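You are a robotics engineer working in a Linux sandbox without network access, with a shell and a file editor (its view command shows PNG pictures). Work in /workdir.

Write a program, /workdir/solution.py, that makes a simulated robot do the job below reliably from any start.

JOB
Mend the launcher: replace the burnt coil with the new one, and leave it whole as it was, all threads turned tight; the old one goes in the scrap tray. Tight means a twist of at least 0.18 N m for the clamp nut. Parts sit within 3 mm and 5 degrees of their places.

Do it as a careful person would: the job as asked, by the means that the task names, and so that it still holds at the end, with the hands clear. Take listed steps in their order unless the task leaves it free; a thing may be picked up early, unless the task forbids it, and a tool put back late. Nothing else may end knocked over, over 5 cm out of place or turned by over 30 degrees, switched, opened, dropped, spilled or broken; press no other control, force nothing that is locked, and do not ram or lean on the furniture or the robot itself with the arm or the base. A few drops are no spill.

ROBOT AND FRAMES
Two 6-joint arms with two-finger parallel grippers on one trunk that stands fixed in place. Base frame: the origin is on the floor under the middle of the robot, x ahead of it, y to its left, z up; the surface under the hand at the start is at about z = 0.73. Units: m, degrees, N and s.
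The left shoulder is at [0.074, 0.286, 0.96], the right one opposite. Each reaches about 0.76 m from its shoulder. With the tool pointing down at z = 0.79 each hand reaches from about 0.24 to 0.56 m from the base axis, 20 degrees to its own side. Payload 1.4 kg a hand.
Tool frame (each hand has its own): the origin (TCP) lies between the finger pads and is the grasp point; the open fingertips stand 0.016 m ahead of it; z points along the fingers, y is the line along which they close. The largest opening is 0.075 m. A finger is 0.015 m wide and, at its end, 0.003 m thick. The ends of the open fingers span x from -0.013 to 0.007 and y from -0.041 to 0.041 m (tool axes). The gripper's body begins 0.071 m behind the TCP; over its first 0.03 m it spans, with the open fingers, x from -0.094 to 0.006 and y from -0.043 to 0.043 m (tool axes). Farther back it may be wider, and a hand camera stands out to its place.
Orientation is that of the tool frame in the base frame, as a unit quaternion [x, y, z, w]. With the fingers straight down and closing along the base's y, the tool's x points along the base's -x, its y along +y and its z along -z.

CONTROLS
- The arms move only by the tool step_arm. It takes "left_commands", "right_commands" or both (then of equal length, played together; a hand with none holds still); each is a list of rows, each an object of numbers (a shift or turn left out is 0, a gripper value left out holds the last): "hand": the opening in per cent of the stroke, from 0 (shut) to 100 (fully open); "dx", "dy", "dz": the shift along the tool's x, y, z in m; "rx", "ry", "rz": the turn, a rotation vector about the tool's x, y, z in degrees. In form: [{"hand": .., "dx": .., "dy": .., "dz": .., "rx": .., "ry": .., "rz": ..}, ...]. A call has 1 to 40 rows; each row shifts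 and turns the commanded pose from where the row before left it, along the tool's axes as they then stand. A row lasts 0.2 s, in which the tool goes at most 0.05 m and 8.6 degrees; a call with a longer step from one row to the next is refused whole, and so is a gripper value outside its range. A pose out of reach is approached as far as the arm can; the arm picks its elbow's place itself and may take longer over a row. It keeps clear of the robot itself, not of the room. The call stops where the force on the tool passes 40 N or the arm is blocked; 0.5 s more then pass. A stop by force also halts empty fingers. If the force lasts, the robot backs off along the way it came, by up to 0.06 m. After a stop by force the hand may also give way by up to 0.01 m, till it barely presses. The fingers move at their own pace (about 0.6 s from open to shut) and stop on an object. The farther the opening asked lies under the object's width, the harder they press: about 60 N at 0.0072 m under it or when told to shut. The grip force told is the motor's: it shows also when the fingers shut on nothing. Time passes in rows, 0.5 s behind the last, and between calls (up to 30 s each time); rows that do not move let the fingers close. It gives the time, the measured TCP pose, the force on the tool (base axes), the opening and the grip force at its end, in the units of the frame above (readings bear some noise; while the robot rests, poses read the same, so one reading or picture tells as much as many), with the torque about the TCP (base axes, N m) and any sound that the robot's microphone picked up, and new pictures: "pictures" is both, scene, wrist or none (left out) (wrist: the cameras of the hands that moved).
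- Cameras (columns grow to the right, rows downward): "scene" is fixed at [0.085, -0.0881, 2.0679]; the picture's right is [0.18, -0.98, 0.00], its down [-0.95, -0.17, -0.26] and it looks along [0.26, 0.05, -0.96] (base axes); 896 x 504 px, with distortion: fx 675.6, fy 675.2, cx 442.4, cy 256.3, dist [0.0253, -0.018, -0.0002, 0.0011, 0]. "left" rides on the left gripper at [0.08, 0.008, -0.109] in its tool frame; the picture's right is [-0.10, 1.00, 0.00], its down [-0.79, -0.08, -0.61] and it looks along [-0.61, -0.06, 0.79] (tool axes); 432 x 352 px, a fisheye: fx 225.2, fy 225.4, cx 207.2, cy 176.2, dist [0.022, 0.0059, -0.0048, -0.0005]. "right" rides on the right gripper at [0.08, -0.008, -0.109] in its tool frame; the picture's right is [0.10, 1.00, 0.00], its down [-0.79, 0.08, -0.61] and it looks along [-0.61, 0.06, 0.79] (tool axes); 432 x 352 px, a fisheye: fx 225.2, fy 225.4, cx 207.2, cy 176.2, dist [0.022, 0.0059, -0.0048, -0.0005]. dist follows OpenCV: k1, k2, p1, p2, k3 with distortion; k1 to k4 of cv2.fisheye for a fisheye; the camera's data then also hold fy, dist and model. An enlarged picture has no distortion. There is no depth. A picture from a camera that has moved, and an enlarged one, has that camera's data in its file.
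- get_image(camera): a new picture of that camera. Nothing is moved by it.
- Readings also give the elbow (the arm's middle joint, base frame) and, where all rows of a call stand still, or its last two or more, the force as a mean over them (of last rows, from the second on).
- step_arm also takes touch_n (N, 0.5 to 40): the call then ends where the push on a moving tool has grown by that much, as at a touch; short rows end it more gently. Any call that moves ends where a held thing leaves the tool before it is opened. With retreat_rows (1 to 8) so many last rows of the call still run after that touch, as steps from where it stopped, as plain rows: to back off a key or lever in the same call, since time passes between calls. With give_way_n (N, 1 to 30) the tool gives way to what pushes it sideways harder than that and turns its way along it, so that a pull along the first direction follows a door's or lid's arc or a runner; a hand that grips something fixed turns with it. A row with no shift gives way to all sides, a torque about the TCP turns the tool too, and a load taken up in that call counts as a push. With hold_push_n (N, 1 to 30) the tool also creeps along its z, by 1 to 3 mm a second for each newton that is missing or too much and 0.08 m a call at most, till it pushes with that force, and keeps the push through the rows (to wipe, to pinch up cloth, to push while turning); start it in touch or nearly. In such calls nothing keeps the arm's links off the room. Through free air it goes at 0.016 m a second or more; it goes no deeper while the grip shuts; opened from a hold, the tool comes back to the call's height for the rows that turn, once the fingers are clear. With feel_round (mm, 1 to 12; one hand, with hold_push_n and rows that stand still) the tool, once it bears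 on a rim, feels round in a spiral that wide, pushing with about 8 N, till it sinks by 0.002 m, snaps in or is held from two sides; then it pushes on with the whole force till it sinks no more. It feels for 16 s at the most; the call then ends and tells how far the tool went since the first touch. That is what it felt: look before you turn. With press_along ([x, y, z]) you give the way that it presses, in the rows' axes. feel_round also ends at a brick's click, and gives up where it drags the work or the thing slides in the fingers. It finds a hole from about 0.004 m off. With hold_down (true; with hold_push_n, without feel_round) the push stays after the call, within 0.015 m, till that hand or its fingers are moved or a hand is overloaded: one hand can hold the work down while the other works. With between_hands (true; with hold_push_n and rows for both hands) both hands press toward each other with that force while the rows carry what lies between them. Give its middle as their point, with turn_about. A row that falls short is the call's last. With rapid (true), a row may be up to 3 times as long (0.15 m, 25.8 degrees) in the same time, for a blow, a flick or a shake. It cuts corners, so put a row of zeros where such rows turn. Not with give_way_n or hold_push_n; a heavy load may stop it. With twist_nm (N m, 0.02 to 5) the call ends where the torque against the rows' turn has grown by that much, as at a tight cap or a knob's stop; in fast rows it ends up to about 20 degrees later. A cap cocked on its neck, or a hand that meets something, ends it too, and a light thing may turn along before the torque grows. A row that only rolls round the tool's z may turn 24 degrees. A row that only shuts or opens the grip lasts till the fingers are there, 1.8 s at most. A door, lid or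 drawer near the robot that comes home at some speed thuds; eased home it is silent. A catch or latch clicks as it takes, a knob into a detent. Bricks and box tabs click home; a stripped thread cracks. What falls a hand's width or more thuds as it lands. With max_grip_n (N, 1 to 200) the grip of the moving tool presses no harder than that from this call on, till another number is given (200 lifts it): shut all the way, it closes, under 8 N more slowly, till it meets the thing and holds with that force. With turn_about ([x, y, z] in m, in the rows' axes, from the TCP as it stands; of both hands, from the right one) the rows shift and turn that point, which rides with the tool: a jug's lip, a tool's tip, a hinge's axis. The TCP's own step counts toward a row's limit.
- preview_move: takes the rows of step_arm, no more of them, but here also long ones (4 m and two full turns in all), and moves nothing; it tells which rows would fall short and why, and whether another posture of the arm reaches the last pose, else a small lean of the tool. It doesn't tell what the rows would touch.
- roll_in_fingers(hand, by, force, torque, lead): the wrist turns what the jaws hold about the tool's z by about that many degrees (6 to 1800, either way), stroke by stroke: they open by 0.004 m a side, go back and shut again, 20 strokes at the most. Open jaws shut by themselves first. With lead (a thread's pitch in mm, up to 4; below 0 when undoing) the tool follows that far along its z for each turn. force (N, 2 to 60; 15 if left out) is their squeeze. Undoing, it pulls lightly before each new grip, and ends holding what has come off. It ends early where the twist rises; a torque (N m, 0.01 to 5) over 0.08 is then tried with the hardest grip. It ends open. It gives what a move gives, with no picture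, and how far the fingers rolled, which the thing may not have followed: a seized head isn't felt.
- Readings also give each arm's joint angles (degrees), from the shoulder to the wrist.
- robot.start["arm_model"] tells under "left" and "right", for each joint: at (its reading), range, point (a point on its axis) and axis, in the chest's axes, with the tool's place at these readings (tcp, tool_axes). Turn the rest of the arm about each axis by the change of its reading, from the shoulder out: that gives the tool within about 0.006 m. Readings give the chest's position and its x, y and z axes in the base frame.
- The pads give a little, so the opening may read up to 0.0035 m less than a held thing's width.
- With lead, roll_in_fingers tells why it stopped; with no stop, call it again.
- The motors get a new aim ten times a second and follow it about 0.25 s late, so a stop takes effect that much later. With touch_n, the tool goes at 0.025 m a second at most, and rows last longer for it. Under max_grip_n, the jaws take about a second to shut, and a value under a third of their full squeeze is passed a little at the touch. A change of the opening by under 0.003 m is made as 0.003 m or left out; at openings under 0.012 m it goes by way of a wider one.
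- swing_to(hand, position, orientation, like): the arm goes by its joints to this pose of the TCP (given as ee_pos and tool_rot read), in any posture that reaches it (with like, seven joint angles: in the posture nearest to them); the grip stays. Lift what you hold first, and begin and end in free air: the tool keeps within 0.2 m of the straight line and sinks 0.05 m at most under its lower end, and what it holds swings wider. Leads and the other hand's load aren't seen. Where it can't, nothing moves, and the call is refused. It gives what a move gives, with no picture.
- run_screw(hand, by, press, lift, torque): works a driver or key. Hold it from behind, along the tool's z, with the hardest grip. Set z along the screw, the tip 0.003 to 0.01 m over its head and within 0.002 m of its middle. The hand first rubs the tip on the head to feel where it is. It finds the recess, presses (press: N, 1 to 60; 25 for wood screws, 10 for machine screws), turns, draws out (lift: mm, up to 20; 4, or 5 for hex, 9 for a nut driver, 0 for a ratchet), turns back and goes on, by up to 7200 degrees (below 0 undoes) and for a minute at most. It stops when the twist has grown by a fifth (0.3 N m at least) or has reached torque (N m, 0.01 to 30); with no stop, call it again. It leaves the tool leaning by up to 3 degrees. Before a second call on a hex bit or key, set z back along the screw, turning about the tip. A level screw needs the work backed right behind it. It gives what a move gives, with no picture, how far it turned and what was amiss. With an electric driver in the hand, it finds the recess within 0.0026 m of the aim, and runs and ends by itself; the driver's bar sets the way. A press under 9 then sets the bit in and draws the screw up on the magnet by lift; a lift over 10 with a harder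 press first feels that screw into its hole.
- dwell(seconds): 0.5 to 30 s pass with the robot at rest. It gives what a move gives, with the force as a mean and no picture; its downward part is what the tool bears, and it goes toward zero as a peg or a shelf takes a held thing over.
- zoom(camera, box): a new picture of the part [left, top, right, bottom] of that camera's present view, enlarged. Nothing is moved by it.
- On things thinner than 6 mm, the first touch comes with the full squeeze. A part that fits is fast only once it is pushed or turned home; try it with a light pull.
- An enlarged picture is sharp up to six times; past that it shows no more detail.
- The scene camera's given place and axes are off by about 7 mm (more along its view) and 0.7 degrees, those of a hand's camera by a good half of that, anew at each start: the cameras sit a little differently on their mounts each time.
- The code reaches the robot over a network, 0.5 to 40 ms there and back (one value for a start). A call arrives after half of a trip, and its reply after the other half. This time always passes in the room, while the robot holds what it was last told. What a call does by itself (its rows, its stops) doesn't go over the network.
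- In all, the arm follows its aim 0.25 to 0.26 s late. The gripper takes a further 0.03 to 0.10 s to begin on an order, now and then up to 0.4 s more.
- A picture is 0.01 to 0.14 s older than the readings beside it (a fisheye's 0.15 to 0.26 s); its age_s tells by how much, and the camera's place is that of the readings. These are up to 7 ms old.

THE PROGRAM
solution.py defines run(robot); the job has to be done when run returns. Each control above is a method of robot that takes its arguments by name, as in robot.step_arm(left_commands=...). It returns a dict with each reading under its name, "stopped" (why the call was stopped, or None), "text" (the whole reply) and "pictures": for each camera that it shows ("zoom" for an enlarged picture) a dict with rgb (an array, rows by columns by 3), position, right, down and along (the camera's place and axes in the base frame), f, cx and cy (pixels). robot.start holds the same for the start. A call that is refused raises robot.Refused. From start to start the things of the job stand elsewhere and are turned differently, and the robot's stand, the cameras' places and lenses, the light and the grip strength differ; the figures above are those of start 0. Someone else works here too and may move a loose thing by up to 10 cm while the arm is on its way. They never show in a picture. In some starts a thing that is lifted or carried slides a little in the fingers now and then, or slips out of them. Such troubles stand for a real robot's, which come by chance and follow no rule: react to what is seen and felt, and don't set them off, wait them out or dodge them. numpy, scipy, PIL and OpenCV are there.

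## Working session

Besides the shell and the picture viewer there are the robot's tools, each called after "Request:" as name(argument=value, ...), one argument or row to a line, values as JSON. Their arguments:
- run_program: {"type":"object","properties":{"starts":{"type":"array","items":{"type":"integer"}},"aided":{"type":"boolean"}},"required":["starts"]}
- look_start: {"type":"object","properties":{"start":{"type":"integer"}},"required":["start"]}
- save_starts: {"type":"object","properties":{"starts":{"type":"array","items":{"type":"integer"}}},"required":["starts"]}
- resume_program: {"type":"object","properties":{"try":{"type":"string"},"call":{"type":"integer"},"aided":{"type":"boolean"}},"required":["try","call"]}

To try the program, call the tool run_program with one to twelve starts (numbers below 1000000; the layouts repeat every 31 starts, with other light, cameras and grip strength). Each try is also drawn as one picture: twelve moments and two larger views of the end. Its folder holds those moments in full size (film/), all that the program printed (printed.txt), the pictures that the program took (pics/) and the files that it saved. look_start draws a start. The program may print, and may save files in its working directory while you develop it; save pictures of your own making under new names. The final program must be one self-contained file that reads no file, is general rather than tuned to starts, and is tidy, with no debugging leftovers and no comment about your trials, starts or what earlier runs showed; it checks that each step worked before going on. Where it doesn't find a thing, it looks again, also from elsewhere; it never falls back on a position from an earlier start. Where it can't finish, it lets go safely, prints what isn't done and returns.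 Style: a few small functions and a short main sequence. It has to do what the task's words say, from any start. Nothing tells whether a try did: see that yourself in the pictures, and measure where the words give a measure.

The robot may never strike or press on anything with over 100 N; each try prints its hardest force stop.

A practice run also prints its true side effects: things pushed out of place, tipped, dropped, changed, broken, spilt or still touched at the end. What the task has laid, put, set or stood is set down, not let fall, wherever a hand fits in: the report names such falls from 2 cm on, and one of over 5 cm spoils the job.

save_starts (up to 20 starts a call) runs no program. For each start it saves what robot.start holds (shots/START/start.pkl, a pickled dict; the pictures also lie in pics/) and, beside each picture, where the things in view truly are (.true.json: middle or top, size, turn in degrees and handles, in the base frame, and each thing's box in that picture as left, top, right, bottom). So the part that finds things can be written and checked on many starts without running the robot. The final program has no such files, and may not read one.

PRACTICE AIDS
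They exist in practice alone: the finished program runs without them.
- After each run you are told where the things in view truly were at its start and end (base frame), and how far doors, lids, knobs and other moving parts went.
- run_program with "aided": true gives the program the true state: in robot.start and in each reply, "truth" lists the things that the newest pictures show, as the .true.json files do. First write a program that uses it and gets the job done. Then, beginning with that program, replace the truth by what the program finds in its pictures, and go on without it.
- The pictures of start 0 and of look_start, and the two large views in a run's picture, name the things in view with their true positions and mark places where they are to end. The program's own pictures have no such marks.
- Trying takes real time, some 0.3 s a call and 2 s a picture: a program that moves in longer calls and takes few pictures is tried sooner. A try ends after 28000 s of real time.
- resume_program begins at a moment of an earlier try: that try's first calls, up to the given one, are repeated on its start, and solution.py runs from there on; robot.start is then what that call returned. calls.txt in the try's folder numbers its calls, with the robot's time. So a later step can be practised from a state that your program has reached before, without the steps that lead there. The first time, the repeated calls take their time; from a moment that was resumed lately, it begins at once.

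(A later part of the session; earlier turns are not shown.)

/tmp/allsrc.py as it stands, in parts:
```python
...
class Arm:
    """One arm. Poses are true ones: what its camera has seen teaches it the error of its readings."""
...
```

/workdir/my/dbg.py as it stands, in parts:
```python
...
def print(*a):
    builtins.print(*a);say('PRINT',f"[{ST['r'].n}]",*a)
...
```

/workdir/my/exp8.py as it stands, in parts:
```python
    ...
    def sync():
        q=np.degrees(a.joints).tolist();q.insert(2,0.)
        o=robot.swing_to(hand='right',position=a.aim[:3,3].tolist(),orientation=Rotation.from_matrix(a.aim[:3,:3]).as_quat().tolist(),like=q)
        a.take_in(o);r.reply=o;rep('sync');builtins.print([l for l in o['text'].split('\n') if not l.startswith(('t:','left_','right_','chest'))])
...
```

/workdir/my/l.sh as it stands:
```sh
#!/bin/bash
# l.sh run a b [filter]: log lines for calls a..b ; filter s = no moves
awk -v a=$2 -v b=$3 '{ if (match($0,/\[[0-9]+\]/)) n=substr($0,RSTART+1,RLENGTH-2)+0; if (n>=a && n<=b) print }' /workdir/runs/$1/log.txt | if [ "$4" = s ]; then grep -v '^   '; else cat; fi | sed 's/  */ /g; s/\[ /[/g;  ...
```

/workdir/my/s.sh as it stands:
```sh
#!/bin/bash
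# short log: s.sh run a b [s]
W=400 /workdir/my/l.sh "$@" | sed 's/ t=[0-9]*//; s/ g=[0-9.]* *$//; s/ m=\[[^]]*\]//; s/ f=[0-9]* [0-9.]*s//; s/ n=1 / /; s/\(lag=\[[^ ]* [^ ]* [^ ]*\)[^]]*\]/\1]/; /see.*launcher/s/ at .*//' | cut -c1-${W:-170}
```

```bash
cd /workdir
cat > my/tug.py <<'E'
import re,sys,glob
import numpy as np
P=re.compile(r'\s+\[(\d+)\] (\w) t=\S+ n=(\d+) p=\[([^]]*)\] h=(\S+) lag=\[([^]]*)\] f=\[([^]]*)\] m=\[([^]]*)\] w=(\S+)')
for f in sorted(glob.glob(f'/workdir/runs/{sys.argv[1]}/log.txt')):
    on=False;seq=[];print(f.split('/')[-2])
    for l in open(f):
        if l.startswith('unscrew'): on=True
        m=P.match(l)
        if on and m and float(m[9])<30:
            seq.append((int(m[1]),int(m[3]),np.fromstring(m[4],sep=' ')[2],np.fromstring(m[7],sep=' ')[2]))
        else:
            if len(seq)>2: print('  ',seq[0][0],' '.join(f'{z-seq[0][2]:.1f}/{fz:.1f}' for _,_,z,fz in seq))
            seq=[]
        if l.startswith(('bring','persist')): on=False
E
python3 my/tug.py '016_*' 2>/dev/null | cut -c1-150
```

```text
016_start0
   76 0.0/1.6 0.3/-0.7 0.7/-1.4 1.8/-1.5 3.7/-2.0 5.8/-0.7 6.9/-1.9 19.7/-2.0
   164 0.0/-0.1 0.6/-0.6 2.2/-0.9 2.6/0.0 4.2/-1.6 5.8/-1.9 6.3/-2.1 21.3/-0.8
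016_start10
   70 0.0/-0.4 0.5/-2.4 1.0/-4.3 1.7/-7.6 0.3/0.2
   80 0.0/0.0 1.1/-0.9 2.1/-1.5 3.0/-1.5 4.3/-1.9 6.0/-1.5 19.0/-1.0
   186 0.0/-0.4 0.2/1.2 2.5/-0.4 2.4/0.0 3.4/-1.2 4.7/-1.3 5.2/-1.1 7.0/-0.9 22.9/-0.4
016_start15
   81 0.0/0.2 0.4/0.0 0.9/0.1 1.0/-3.7 1.3/-5.2 -0.1/0.3
   92 0.0/0.6 0.4/1.2 1.4/-0.1 2.1/-1.4 3.3/-1.8 4.6/-1.5 5.9/-1.1 7.8/-2.1 20.1/-2.0
   272 0.0/-3.8 12.7/1.1 16.2/-13.7
016_start17
   86 0.0/-1.2 1.4/0.2 2.0/-0.4 3.2/-1.8 4.6/-2.2 6.4/-1.1 19.8/-2.0
   185 0.0/0.2 1.1/-0.5 2.3/-0.8 3.6/-0.8 4.1/-0.5 5.0/-1.4 6.4/-1.2 19.4/-0.9
016_start19
   74 0.0/1.9 0.5/-0.3 0.5/0.4 1.6/-1.0 2.5/-0.9 3.9/-1.7 5.8/-0.6 6.8/-1.4 19.0/-1.2
   177 0.0/-0.1 1.2/-0.9 2.1/-0.2 3.0/-0.9 3.3/-0.4 4.1/-1.2 5.3/-1.5 6.8/-1.3 20.6/-1.8
016_start2
   74 0.0/1.6 1.4/0.0 2.0/-1.3 3.1/-1.4 4.0/-0.1 5.4/-0.6 7.3/-1.7 20.4/-1.2
   163 0.0/-2.3 0.4/-6.4 0.2/-1.4
   167 0.0/-0.6 0.1/0.7 1.0/0.3 1.3/-1.1 3.7/-1.4 4.2/-1.2 6.2/-1.1 18.8/-1.7
016_start24
   116 0.0/-4.4 0.3/-4.6 0.1/-3.0
   125 0.0/-1.4 0.3/-3.2 0.4/-5.9 -0.2/0.9
   131 0.0/1.0 0.6/0.3 0.9/-0.9 1.4/-0.6 3.2/-1.5 3.9/-1.1 4.8/-2.3 6.6/-1.1 17.2/-1.2
   245 0.0/-1.3 0.3/-1.7 0.6/-5.9 0.0/0.6
   251 0.0/0.8 0.5/0.0 1.2/-0.5 2.8/-1.1 4.9/0.3 5.3/0.3 6.4/-1.0 15.6/-2.4
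016_start27
   84 0.0/1.0 0.0/0.2 0.6/-1.6 1.3/-1.3 2.6/-0.6 3.5/-2.2 5.6/-1.9 6.7/-2.3 18.6/-1.8
   193 0.0/0.1 -0.8/-2.4 -0.5/-4.4 -0.4/-4.9 -1.0/3.8
   200 0.0/-1.2 2.5/0.4 3.8/-0.6 6.1/0.3 20.1/-2.3
016_start30
   94 0.0/-0.2 0.3/-1.5 1.2/-1.8 2.4/-1.6 4.1/-2.3 5.1/-0.7 6.4/-1.9 22.0/-1.0
   192 0.0/-1.2 0.5/-3.5 0.8/-3.8 1.1/-6.1 0.3/0.2
   201 0.0/0.4 0.4/-0.2 1.2/-0.4 3.0/-1.2 3.0/-0.8 4.4/-1.6 6.1/-1.6 18.9/-1.3
016_start4
   77 0.0/0.0 0.4/-1.1 0.8/-1.3 0.9/-3.0 1.4/-4.3 1.6/-4.3 2.3/-5.3 0.4/0.2
   87 0.0/0.2 0.5/-0.3 0.7/1.2 0.9/-3.0 1.3/-6.5 0.0/1.3
   98 0.0/2.0 0.0/-0.6 0.6/-0.5 0.7/-1.0 1.4/-3.5 1.9/-4.6 0.1/-0.5
   108 0.0/0.7 0.5/0.1 1.7/-0.4 3.1/-0.5 4.4/-0.5 5.0/-2.2 6.8/-1.5 18.0/-1.8
   463 0.0/4.0 6.9/6.1 7.0/4.1 7.2/1.2 4.6/-6.5
016_start5
   74 0.0/-3.0 0.3/-4.9 0.1/-2.4
   79 0.0/-0.2 0.3/0.6 0.9/-0.6 2.6/-1.6 3.1/-0.9 4.1/-1.2 5.4/-0.8 6.7/-1.8 20.9/-0.9
   218 0.0/-0.4 0.5/-3.1 0.6/-4.0 0.8/-5.2 0.0/-1.8
   225 0.0/0.0 0.6/-1.3 3.3/-1.1 4.4/0.3 4.9/0.6 7.1/0.5 20.9/0.3
016_start8
   82 0.0/0.1 0.2/0.1 1.0/-0.9 1.4/-1.0 2.0/-1.1 4.4/-1.5 5.9/-1.7 7.0/-1.8 20.8/-1.6
   201 0.0/-3.5 -0.3/-5.7 -0.9/-5.3
   206 0.0/-0.5 1.6/-0.8 2.8/-0.4 4.9/-0.5 5.2/-0.6 7.7/-0.5 23.6/-0.9
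```

```bash
cd /workdir; grep -h PRINT runs/01[2-6]_*/log.txt | sed 's/\[[0-9]*\]//' | sort | uniq -c | sort -rn | cut -c1-200; grep -l -i "left the\|slipped\|leaves" runs/01*/log.txt; grep -i -n "left the\|slipped\|leaves\|thud" runs/01*/log.txt | cut -c1-330
```

```text
     10 PRINT  Trying again: the place for the clamp bridge has changed.
     10 PRINT  The launcher is mended.
      9 PRINT  Trying again: there is no way to take the clamp bridge where it belongs.
      8 PRINT  Trying again: the fingers have lost the clamp nut.
      8 PRINT  Trying again: the clamp bridge did not go down into its place.
      7 PRINT  Trying again: there is nowhere to put the clamp nut.
      7 PRINT  Trying again: the burnt coil did not go down into its place.
      4 PRINT  Trying again: the new coil did not go down into its place.
      3 PRINT  Trying again: there is nowhere to put the clamp bridge.
      3 PRINT  Trying again: the place for the clamp nut has changed.
      3 PRINT  Stopped: it failed eight times. Not done: take off the far clamp nut; take off the clamp bridge; put the burnt coil in the scrap tray; seat the new coil; put the clamp bridge back; scre
      2 PRINT  Trying again: the right arm: stopped in row 4 (right hand): the force on the tool passed its limit at 40 N (the readings are from after the stop).
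      2 PRINT  Trying again: the right arm: out of reach.
      2 PRINT  Stopped: it failed six times. Not done: put the clamp bridge back; screw on the far clamp nut; screw on the near clamp nut; tighten the near clamp nut; tighten the far clamp nut.
      1 PRINT  Trying again: the right arm: stopped in row 9 (right hand): the force on the tool passed its limit at 50 N (the readings are from after the stop).
      1 PRINT  Trying again: the right arm: stopped in row 6 (right hand): the force on the tool passed its limit at 46 N (the readings are from after the stop).
      1 PRINT  Trying again: the right arm: stopped in row 5 (right hand): the force on the tool passed its limit at 66 N (the readings are from after the stop).
      1 PRINT  Trying again: the right arm: stopped in row 5 (right hand): the force on the tool passed its limit at 46 N (the readings are from after the stop).
      1 PRINT  Trying again: the right arm: stopped in row 5 (right hand): the force on the tool passed its limit at 44 N (the readings are from after the stop).
      1 PRINT  Trying again: the right arm: stopped in row 15 (right hand): the force on the tool passed its limit at 40 N (the readings are from after the stop).
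      1 PRINT  Trying again: the right arm: stopped in row 12 (right hand): the force on the tool passed its limit at 42 N (the readings are from after the stop).
      1 PRINT  Trying again: the right arm: stopped in row 1 (right hand): the force on the tool passed its limit at 40 N (the readings are from after the stop).
      1 PRINT  Trying again: the right arm: stopped in row 1 (right hand): the arm was blocked (hand on something outside).
      1 PRINT  Trying again: the place for the burnt coil has changed.
      1 PRINT  Trying again: the new coil is not where it was.
      1 PRINT  Trying again: the new coil can no longer be gripped as planned.
      1 PRINT  Trying again: the left arm was stopped: stopped in row 4 (left hand): the held thing left the tool; the commanded pose is now the measured one.
      1 PRINT  Trying again: the clamp nut cannot be put down as it lies in the fingers.
      1 PRINT  Trying again: the clamp bridge is not where it was.
      1 PRINT  Trying again: the burnt coil cannot be put down as it lies in the fingers.
      1 PRINT  Stopped: it failed six times. Not done: take off the near clamp nut; take off the far clamp nut; take off the clamp bridge; put the burnt coil in the scrap tray; seat the new coil; put 
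      1 PRINT  Stopped: it failed eight times. Not done: take off the clamp bridge; put the burnt coil in the scrap tray; seat the new coil; put the clamp bridge back; screw on the far clamp nut; scre
      1 PRINT  Stopped: it failed eight times. Not done: put the clamp bridge back; screw on the far clamp nut; screw on the near clamp nut; tighten the near clamp nut; tighten the far clamp nut.
      1 PRINT  Stopped: it failed eight times. Not done: put the burnt coil in the scrap tray; seat the new coil; put the clamp bridge back; screw on the far clamp nut; screw on the near clamp nut; ti
runs/012_start0/log.txt
runs/012_start0/log.txt:294:   [274] l t=382 n=10 p=[348.9 130.4  99.2] h=-14 lag=[ 15.  130.2  24.8  -0.2   0.2 -13.9] f=[-1.7 -0.3 -0.5] m=[ 0.02  0.   -0.01] w=0.0 g=0.0 stopped in row 4 (left hand): the held thing left the tool; the commanded pose is now the measured one
runs/012_start0/log.txt:295:PRINT [274] Trying again: the left arm was stopped: stopped in row 4 (left hand): the held thing left the tool; the commanded pose is now the measured one.
```

```bash
cd /workdir; my/s.sh 012_start0 268 282 | cut -c1-220; grep -h "see.*g=5" runs/01[2-6]_*/log.txt | python3 -c "
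import sys,re,numpy as np
for l in sys.stdin:
    m=re.search(r'see\[(\d+)\] (.*?) (\d\.\d+) g=5 d=\[([^]]*)\]',l);d=np.fromstring(m[4],sep=' ')
    if np.abs(d[:3]).max()>3.5 or np.abs(d[3:]).max()>5 or float(m[3])<.6: print(m[1],m[2],m[3],d)
" 2>/dev/null
```

```text
 see[269] new coil 0.86 g=1 d=[-0.5 -0.3 -0.5 -0.1 0.1 0.] at [359.8 174.3 27.8] h=162 tilt=0.4 [([0.36, 0.171, 0.755], 72.0, 0)]
 [270] l n=4 p=[354.9 175.6 51.] h=-19 lag=[-1.5 0.1 -0.] f=[-1.6 0.4 1.9] w=57.1
 [271] l p=[356.1 175.9 50.] h=-18 lag=[-1.4 0.6 -0.3] f=[-2.1 1.2 0.1] w=57.1
grasp[271] new coil 
 [272] l n=0 p=[356.4 175.9 50.1] h=-18 lag=[-1.1 0.6 -0.2] f=[2. 0. 4.4] w=43.7
 [273] l n=4 p=[354.1 177.7 67.9] h=-18 lag=[-2.3 1.8 -2.2] f=[-0.7 -0.3 -3.2] w=43.7
bring[273] [339. 0. 23.] h=-0 tilt=0.0
 [274] l n=10 p=[348.9 130.4 99.2] h=-14 lag=[15. 130.2 24.8] f=[-1.7 -0.3 -0.5] w=0.0 g=0.0 stopped in row 4 (left hand): the held thing left the tool; the commanded pos
PRINT [274] Trying again: the left arm was stopped: stopped in row 4 (left hand): the held thing left the tool; the commanded pose is now the measured one.
back_off[274]
 [275] l n=3 p=[348.9 130.4 99.2] h=-14 lag=[0. 0. 0.] f=[-0.1 -0.7 0.1] w=0.0
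 [276] l n=4 p=[348.6 130.8 123.3] h=-14 lag=[-0.3 0.4 -0.9] f=[0.1 -0.6 -2.2] w=13.0
 see[278] new coil 0.19 g=1 d=[13.5 7.9 12.7 0.2 2.9 1.4] at [365.8 137. 89.5] h=168 tilt=3.9 [([0.34, 0.157, 0.754], 63.0, 3)]
 wide[279] f=169
 see[280] new coil 0.79 g=18 d=[-0.7 -7.9 4.5 1.1 4.2 153.4] at [340.6 160.9 27.5] h=153 tilt=3.2 [([0.34, 0.157, 0.754], 63.0, 3)]
plan[280] new coil 
 -> left hold 0 [339. 0. 23.] h=-0 tilt=0.0 0.3s
approach[280] new coil 
 [281] l n=4 p=[336.5 164.9 94.4] h=-26 lag=[-1.2 1.2 -0.3] f=[2. -1.3 -0.5] w=13.0
 [282] l n=0 p=[336.2 165.1 93.8] h=-26 lag=[-1.5 1.4 -0.8] f=[0.1 -0.5 -1.5] w=57.1
247 burnt coil 0.75 [-0.7  0.8 -4.9  1.4 -1.1  0.1]
389 clamp bridge 0.62 [-0.9  0.1 -7.1 -0.1  9.9 -0.4]
406 clamp bridge 0.59 [ 0.2 -0.1  0.   0.1 -0.   0.2]
465 clamp bridge 0.64 [ 0.8  0.   0.7 -0.1 24.6 -0. ]
289 new coil 0.75 [ 1.1  0.  -5.9  0.1 -0.4 -0. ]
184 clamp nut 0.92 [ 1.4 -2.7  3.7  0.4 -0.8 -0. ]
284 burnt coil 0.79 [  0.    0.1 -15.2   0.3  -0.3  -0.3]
205 clamp nut 0.94 [-1.   0.6  6.  -0.3 -0.4 -0. ]
293 new coil 0.78 [-0.1 -0.4 -4.5 -0.  -1.4 -0. ]
276 clamp nut 0.87 [-4.  -4.  -5.6  0.4 -1.3  0. ]
281 clamp nut 0.87 [-1.5 -0.   5.8 -1.5 -5.1  0.7]
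301 clamp nut 0.59 [ 0.7  0.5  2.1  0.9 -8.   1.3]
311 clamp nut 0.60 [ 0.3  0.3  1.6  1.3 -5.9  0.8]
314 clamp nut 0.58 [-0.7  0.1 -0.3 10.3 -5.9 -0.1]
294 new coil 0.71 [-0.7  0.3 -5.8 -0.  -1.4 -0.2]
418 new coil 0.78 [ 1.4  2.8 -6.6  0.5  1.1  0.3]
535 clamp bridge 0.86 [ 1.7 -0.5 -1.3  7.1  0.7  1.7]
251 clamp bridge 0.86 [ 0.1 -0.1 -3.9  0.1 -0.5  0.1]
474 clamp nut 0.85 [-0.1  0.5  3.8  2.1 -9.1  1.2]
477 clamp nut 0.84 [-0.9  0.4  2.2  6.9  7.7 -1.1]
482 clamp nut 0.85 [ 0.1  0.2 -0.1 -1.3 -7.1  1.5]
485 clamp nut 0.59 [ -1.7  -1.7   1.5 -14.5  14.6   1. ]
490 clamp nut 0.81 [ 0.8  0.8 -0.8  2.9 -7.5 -0.7]
493 clamp nut 0.61 [-1.1 -0.4  2.   2.2 17.   5.2]
214 clamp nut 0.89 [-3.6 -0.9  2.  -0.7 -0.5  0. ]
394 clamp bridge 0.86 [-0.  -0.1 -5.6 -0.6 -0.4  0.1]
```

```bash
cd /workdir; cat > my/lift.py <<'E'
import re,sys,glob,collections
import numpy as np
P=re.compile(r'\s+\[(\d+)\] (\w) t=\S+ n=(\d+) p=\[([^]]*)\] h=(\S+) lag=\[([^]]*)\] f=\[([^]]*)\] m=\[([^]]*)\] w=(\S+)')
D=collections.defaultdict(list)
for f in sorted(glob.glob(f'/workdir/runs/{sys.argv[1]}/log.txt')):
    L=open(f).readlines()
    for i,l in enumerate(L):
        if l.startswith('grasp') and P.match(L[i+2]): D[l.split(' ',1)[1].strip()].append(float(P.match(L[i+2])[7].split()[2]))
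for k,v in D.items(): print(k,sorted(v))
E
python3 my/lift.py '01[56]_*'; grep -h "see\[" runs/016_*/log.txt | python3 -c "
import sys,re,collections,numpy as np
D=collections.defaultdict(list)
for l in sys.stdin:
    m=re.search(r'see\[(\d+)\] (.*?) (\d\.\d+) g=(\d+)',l);D[m[2],m[4]].append(float(m[3]))
for k,v in sorted(D.items()): print(k,len(v),sorted(v)[:22],np.median(v))
"
```

```text
clamp bridge [-2.8, -2.6, -2.5, -2.4, -2.1, -2.1, -2.0, -2.0, -1.9, -1.8, -1.7, -1.7, -1.7, -1.7, -1.7, -1.6, -1.3, -1.2, -1.2, -1.2, -1.0, -0.8, -0.8]
clamp nut [-3.2, -3.0, -2.9, -2.9, -2.8, -2.6, -2.5, -2.4, -2.2, -2.2, -2.1, -2.0, -1.8, -1.8, -1.8, -1.5, -1.2, -1.1, -1.0, -0.8, -0.6]
burnt coil [-4.7, -4.1, -4.0, -3.9, -3.9, -3.7, -3.6, -3.4, -3.4, -3.3, -2.8, -0.4]
new coil [-4.5, -4.1, -4.1, -4.1, -4.0, -3.9, -3.8, -3.5, -3.4, -3.4, -2.8, -2.5]
('burnt coil', '1') 20 [0.53, 0.65, 0.7, 0.71, 0.73, 0.75, 0.76, 0.77, 0.77, 0.77, 0.79, 0.8, 0.81, 0.81, 0.81, 0.82, 0.82, 0.82, 0.82, 0.85] 0.78
('burnt coil', '5') 27 [0.71, 0.71, 0.75, 0.77, 0.77, 0.77, 0.77, 0.77, 0.78, 0.78, 0.78, 0.79, 0.79, 0.79, 0.79, 0.8, 0.8, 0.8, 0.8, 0.8, 0.8, 0.81] 0.79
('clamp bridge', '1') 57 [0.19, 0.54, 0.54, 0.65, 0.77, 0.79, 0.81, 0.81, 0.82, 0.82, 0.83, 0.83, 0.83, 0.84, 0.84, 0.85, 0.85, 0.85, 0.86, 0.86, 0.86, 0.86] 0.87
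('clamp bridge', '12') 10 [0.21, 0.26, 0.27, 0.32, 0.35, 0.37, 0.47, 0.52, 0.57, 0.91] 0.36
('clamp bridge', '5') 37 [0.73, 0.77, 0.77, 0.8, 0.8, 0.8, 0.81, 0.81, 0.82, 0.82, 0.82, 0.82, 0.83, 0.83, 0.83, 0.83, 0.84, 0.84, 0.85, 0.85, 0.85, 0.86] 0.85
('clamp nut', '1') 412 [0.6, 0.69, 0.7, 0.71, 0.71, 0.71, 0.73, 0.74, 0.74, 0.74, 0.74, 0.75, 0.75, 0.76, 0.76, 0.76, 0.76, 0.76, 0.76, 0.77, 0.77, 0.77] 0.86
('clamp nut', '26') 35 [0.08, 0.11, 0.14, 0.15, 0.15, 0.16, 0.17, 0.18, 0.2, 0.21, 0.22, 0.23, 0.23, 0.23, 0.23, 0.24, 0.24, 0.24, 0.25, 0.26, 0.26, 0.26] 0.24
('clamp nut', '5') 114 [0.58, 0.59, 0.59, 0.6, 0.61, 0.73, 0.73, 0.73, 0.73, 0.74, 0.75, 0.75, 0.75, 0.75, 0.77, 0.77, 0.78, 0.79, 0.79, 0.79, 0.79, 0.79] 0.885
('hand', '1') 19 [0.77, 0.8, 0.82, 0.82, 0.83, 0.83, 0.84, 0.84, 0.85, 0.87, 0.87, 0.87, 0.88, 0.89, 0.89, 0.91, 0.92, 0.92, 0.94] 0.87
('launcher', '1') 683 [0.06, 0.29, 0.38, 0.69, 0.71, 0.71, 0.71, 0.71, 0.72, 0.72, 0.72, 0.72, 0.72, 0.72, 0.72, 0.73, 0.73, 0.73, 0.73, 0.73, 0.73, 0.73] 0.9
('launcher', '12') 21 [0.14, 0.21, 0.22, 0.22, 0.24, 0.24, 0.29, 0.46, 0.61, 0.71, 0.73, 0.73, 0.75, 0.76, 0.76, 0.76, 0.77, 0.8, 0.81, 0.84, 0.84] 0.73
('new coil', '1') 43 [0.02, 0.03, 0.75, 0.77, 0.78, 0.78, 0.78, 0.79, 0.8, 0.81, 0.81, 0.81, 0.81, 0.81, 0.82, 0.82, 0.82, 0.82, 0.83, 0.84, 0.85, 0.85] 0.85
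('new coil', '18') 29 [0.19, 0.2, 0.2, 0.2, 0.2, 0.2, 0.22, 0.23, 0.23, 0.24, 0.24, 0.27, 0.27, 0.28, 0.28, 0.28, 0.75, 0.79, 0.82, 0.82, 0.82, 0.84] 0.28
('new coil', '5') 40 [0.7, 0.71, 0.72, 0.72, 0.72, 0.74, 0.74, 0.74, 0.74, 0.76, 0.76, 0.77, 0.77, 0.77, 0.77, 0.78, 0.78, 0.78, 0.78, 0.78, 0.78, 0.78] 0.78
('scrap tray', '1') 18 [0.72, 0.72, 0.75, 0.75, 0.76, 0.76, 0.77, 0.77, 0.78, 0.79, 0.8, 0.8, 0.8, 0.81, 0.81, 0.81, 0.82, 0.83] 0.785
('scrap tray', '12') 12 [0.62, 0.82, 0.84, 0.84, 0.85, 0.86, 0.86, 0.89, 0.89, 0.9, 0.91, 0.91] 0.86
```

```bash
cd /workdir; grep "see\[.*launcher 0\.\([0-6]\|7[0-3]\)" runs/016_*/log.txt | sed 's/runs.016_//; s/.log.txt: *see//; s/  */ /g' | cut -c1-150 | awk '!(/start(4|15)\[/ && NR%4)' | head -50
```

```text
start10[147] launcher 0.73 g=1 d=[ 0.5 0. 0.6 -0. 0.1 0.1] at [457.5 -60.5 0.6] h=2 tilt=0.1 f=160 0.3s [([0.46, -0.07, 0.768], -90.0, 0)]
start10[160] launcher 0.71 g=1 d=[ 0.8 0. 0.4 0. -0.1 0.1] at [457.8 -60.5 0.4] h=2 tilt=0.1 f=159 0.3s [([0.46, -0.07, 0.768], -90.0, 0)]
start10[184] launcher 0.73 g=1 d=[0.2 0.4 0. 0.1 0.1 0.1] at [457.2 -60.2 0. ] h=2 tilt=0.1 f=160 0.4s [([0.46, -0.07, 0.768], -90.0, 0)]
start10[615] launcher 0.72 g=1 d=[-0.4 -1.2 0.1 0.3 -0.2 -1.1] at [456.6 -61.7 0.1] h=1 tilt=0.4 f=160 0.5s [([0.458, -0.072, 0.768], -92.0, 0)]
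start10[643] launcher 0.72 g=1 d=[-0.1 -0.3 -0.3 0.1 -0.1 -0.8] at [456.9 -60.8 -0.3] h=1 tilt=0.2 f=160 0.4s [([0.458, -0.071, 0.768], -92.0, 0)]
start10[657] launcher 0.72 g=1 d=[-0.2 0.1 -0.1 0. -0.1 -0.5] at [456.8 -60.4 -0.1] h=2 tilt=0.1 f=161 0.4s [([0.458, -0.071, 0.768], -92.0, 0)]
start10[672] launcher 0.71 g=1 d=[-0.3 0.5 0.5 0.1 -0.2 -0.6] at [456.7 -60.1 0.5] h=2 tilt=0.2 f=161 0.5s [([0.457, -0.071, 0.768], -93.0, 0)]
start10[684] launcher 0.72 g=1 d=[ 1.8 -0.6 0.5 -0.1 -0.8 -2.1] at [458.8 -61.1 0.5] h=0 tilt=0.8 f=209 0.4s [([0.453, -0.069, 0.768], -95.0, 0)]
start17[7] launcher 0.73 g=12 d=[ 5.5 -8.2 0.4 -4.7 -4.1 178.6] at [ 466.6 -201.1 0.4] h=179 tilt=4.0 f=345 0.7s [([0.46, -0.22, 0.768], -90.0, 0)]
start17[215] launcher 0.73 g=1 d=[-2.7 -0.5 -1.6 0.2 3.4 -0.1] at [ 450.2 -213.3 -1.6] h=-1 tilt=3.4 f=284 0.4s [([0.46, -0.22, 0.768], -90.0, 0)]
start19[7] launcher 0.71 g=12 d=[ 2.4 0.5 3.2 -0.6 -1.6 -3.1] at [466.4 -75.1 3.2] h=-3 tilt=1.7 f=411 0.8s [([0.46, -0.07, 0.768], -90.0, 0)]
start19[437] launcher 0.73 g=1 d=[-0.1 0.6 -0.2 -0.1 -0. -0. ] at [459.2 -71.7 -0.2] h=-3 tilt=0.1 f=207 0.5s [([0.46, -0.07, 0.768], -90.0, 0)]
start19[476] launcher 0.72 g=1 d=[ 0. 1.8 0.2 0.1 -0.2 0.1] at [459.3 -70.5 0.2] h=-3 tilt=0.2 f=157 0.3s [([0.46, -0.07, 0.768], -90.0, 0)]
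start19[488] launcher 0.73 g=1 d=[-0.2 -0.6 -0.2 -0. -0. -0. ] at [459.1 -72.9 -0.2] h=-3 tilt=0.0 f=158 0.3s [([0.46, -0.07, 0.768], -90.0, 0)]
start19[500] launcher 0.73 g=1 d=[-0.5 0.7 -0.4 0. 0.1 0. ] at [458.8 -71.6 -0.4] h=-3 tilt=0.1 f=156 0.3s [([0.46, -0.07, 0.768], -90.0, 0)]
start19[512] launcher 0.71 g=1 d=[ 0.4 -0.3 -0.3 0.1 -0. -0.1] at [459.7 -72.6 -0.3] h=-3 tilt=0.1 f=155 0.3s [([0.46, -0.07, 0.768], -90.0, 0)]
start24[282] launcher 0.72 g=1 d=[-0.7 -0.8 -0.4 0.3 2.4 -0.2] at [456. -14.8 -0.4] h=1 tilt=2.4 f=260 0.4s [([0.459, -0.021, 0.768], -90.0, 0)]
start27[667] launcher 0.73 g=1 d=[-3.2 -0. 0.1 0.1 -0. 0.3] at [505.2 -65.3 0.1] h=-0 tilt=0.1 f=162 0.5s [([0.503, -0.073, 0.768], -90.0, 0)]
start27[743] launcher 0.73 g=1 d=[-0.3 1.8 0.6 0.1 -0.2 0.1] at [508.1 -63.4 0.6] h=-0 tilt=0.2 f=159 0.3s [([0.503, -0.073, 0.768], -90.0, 0)]
start4[188] launcher 0.38 g=1 d=[-21.1 0. -14.6 -3.9 -2.1 -0.1] at [475.4 -15. -14.6] h=-12 tilt=4.4 f=163 0.6s [([0.5, 0.0, 0.768], -101.0, 0)]
start4[260] launcher 0.24 g=12 d=[-0.5 -5.9 5.8 0.4 -4.5 0.4] at [533.7 -75. 5.8] h=0 tilt=4.5 f=212 1.9s [([0.519, -0.001, 0.768], -99.0, 0)]
start4[279] launcher 0.21 g=12 d=[-13.1 -1.3 20.5 -0.7 -10. -2.3] at [599.8 4.7 20.5] h=-2 tilt=10.0 f=289 1.4s [([0.519, -0.001, 0.768], -99.0, 0)]
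start4[292] launcher 0.29 g=12 d=[ 27.2 -14.1 -6.2 0.9 7.5 -1.7] at [747. -34.7 -6.2] h=-2 tilt=7.5 f=257 0.7s [([0.519, -0.001, 0.768], -99.0, 0)]
start5[7] launcher 0.73 g=12 d=[ 21.4 -8.8 -14.5 1.2 1.5 0.5] at [ 555.9 -212.5 -14.5] h=0 tilt=1.9 f=447 0.6s [([0.56, -0.22, 0.768], -90.0, 0)]
start8[239] launcher 0.71 g=1 d=[ 0. 0.6 -1.3 0.1 2.5 -0.7] at [509.2 -65.3 -1.3] h=-1 tilt=2.5 f=307 0.4s [([0.51, -0.07, 0.768], -90.0, 0)]
```

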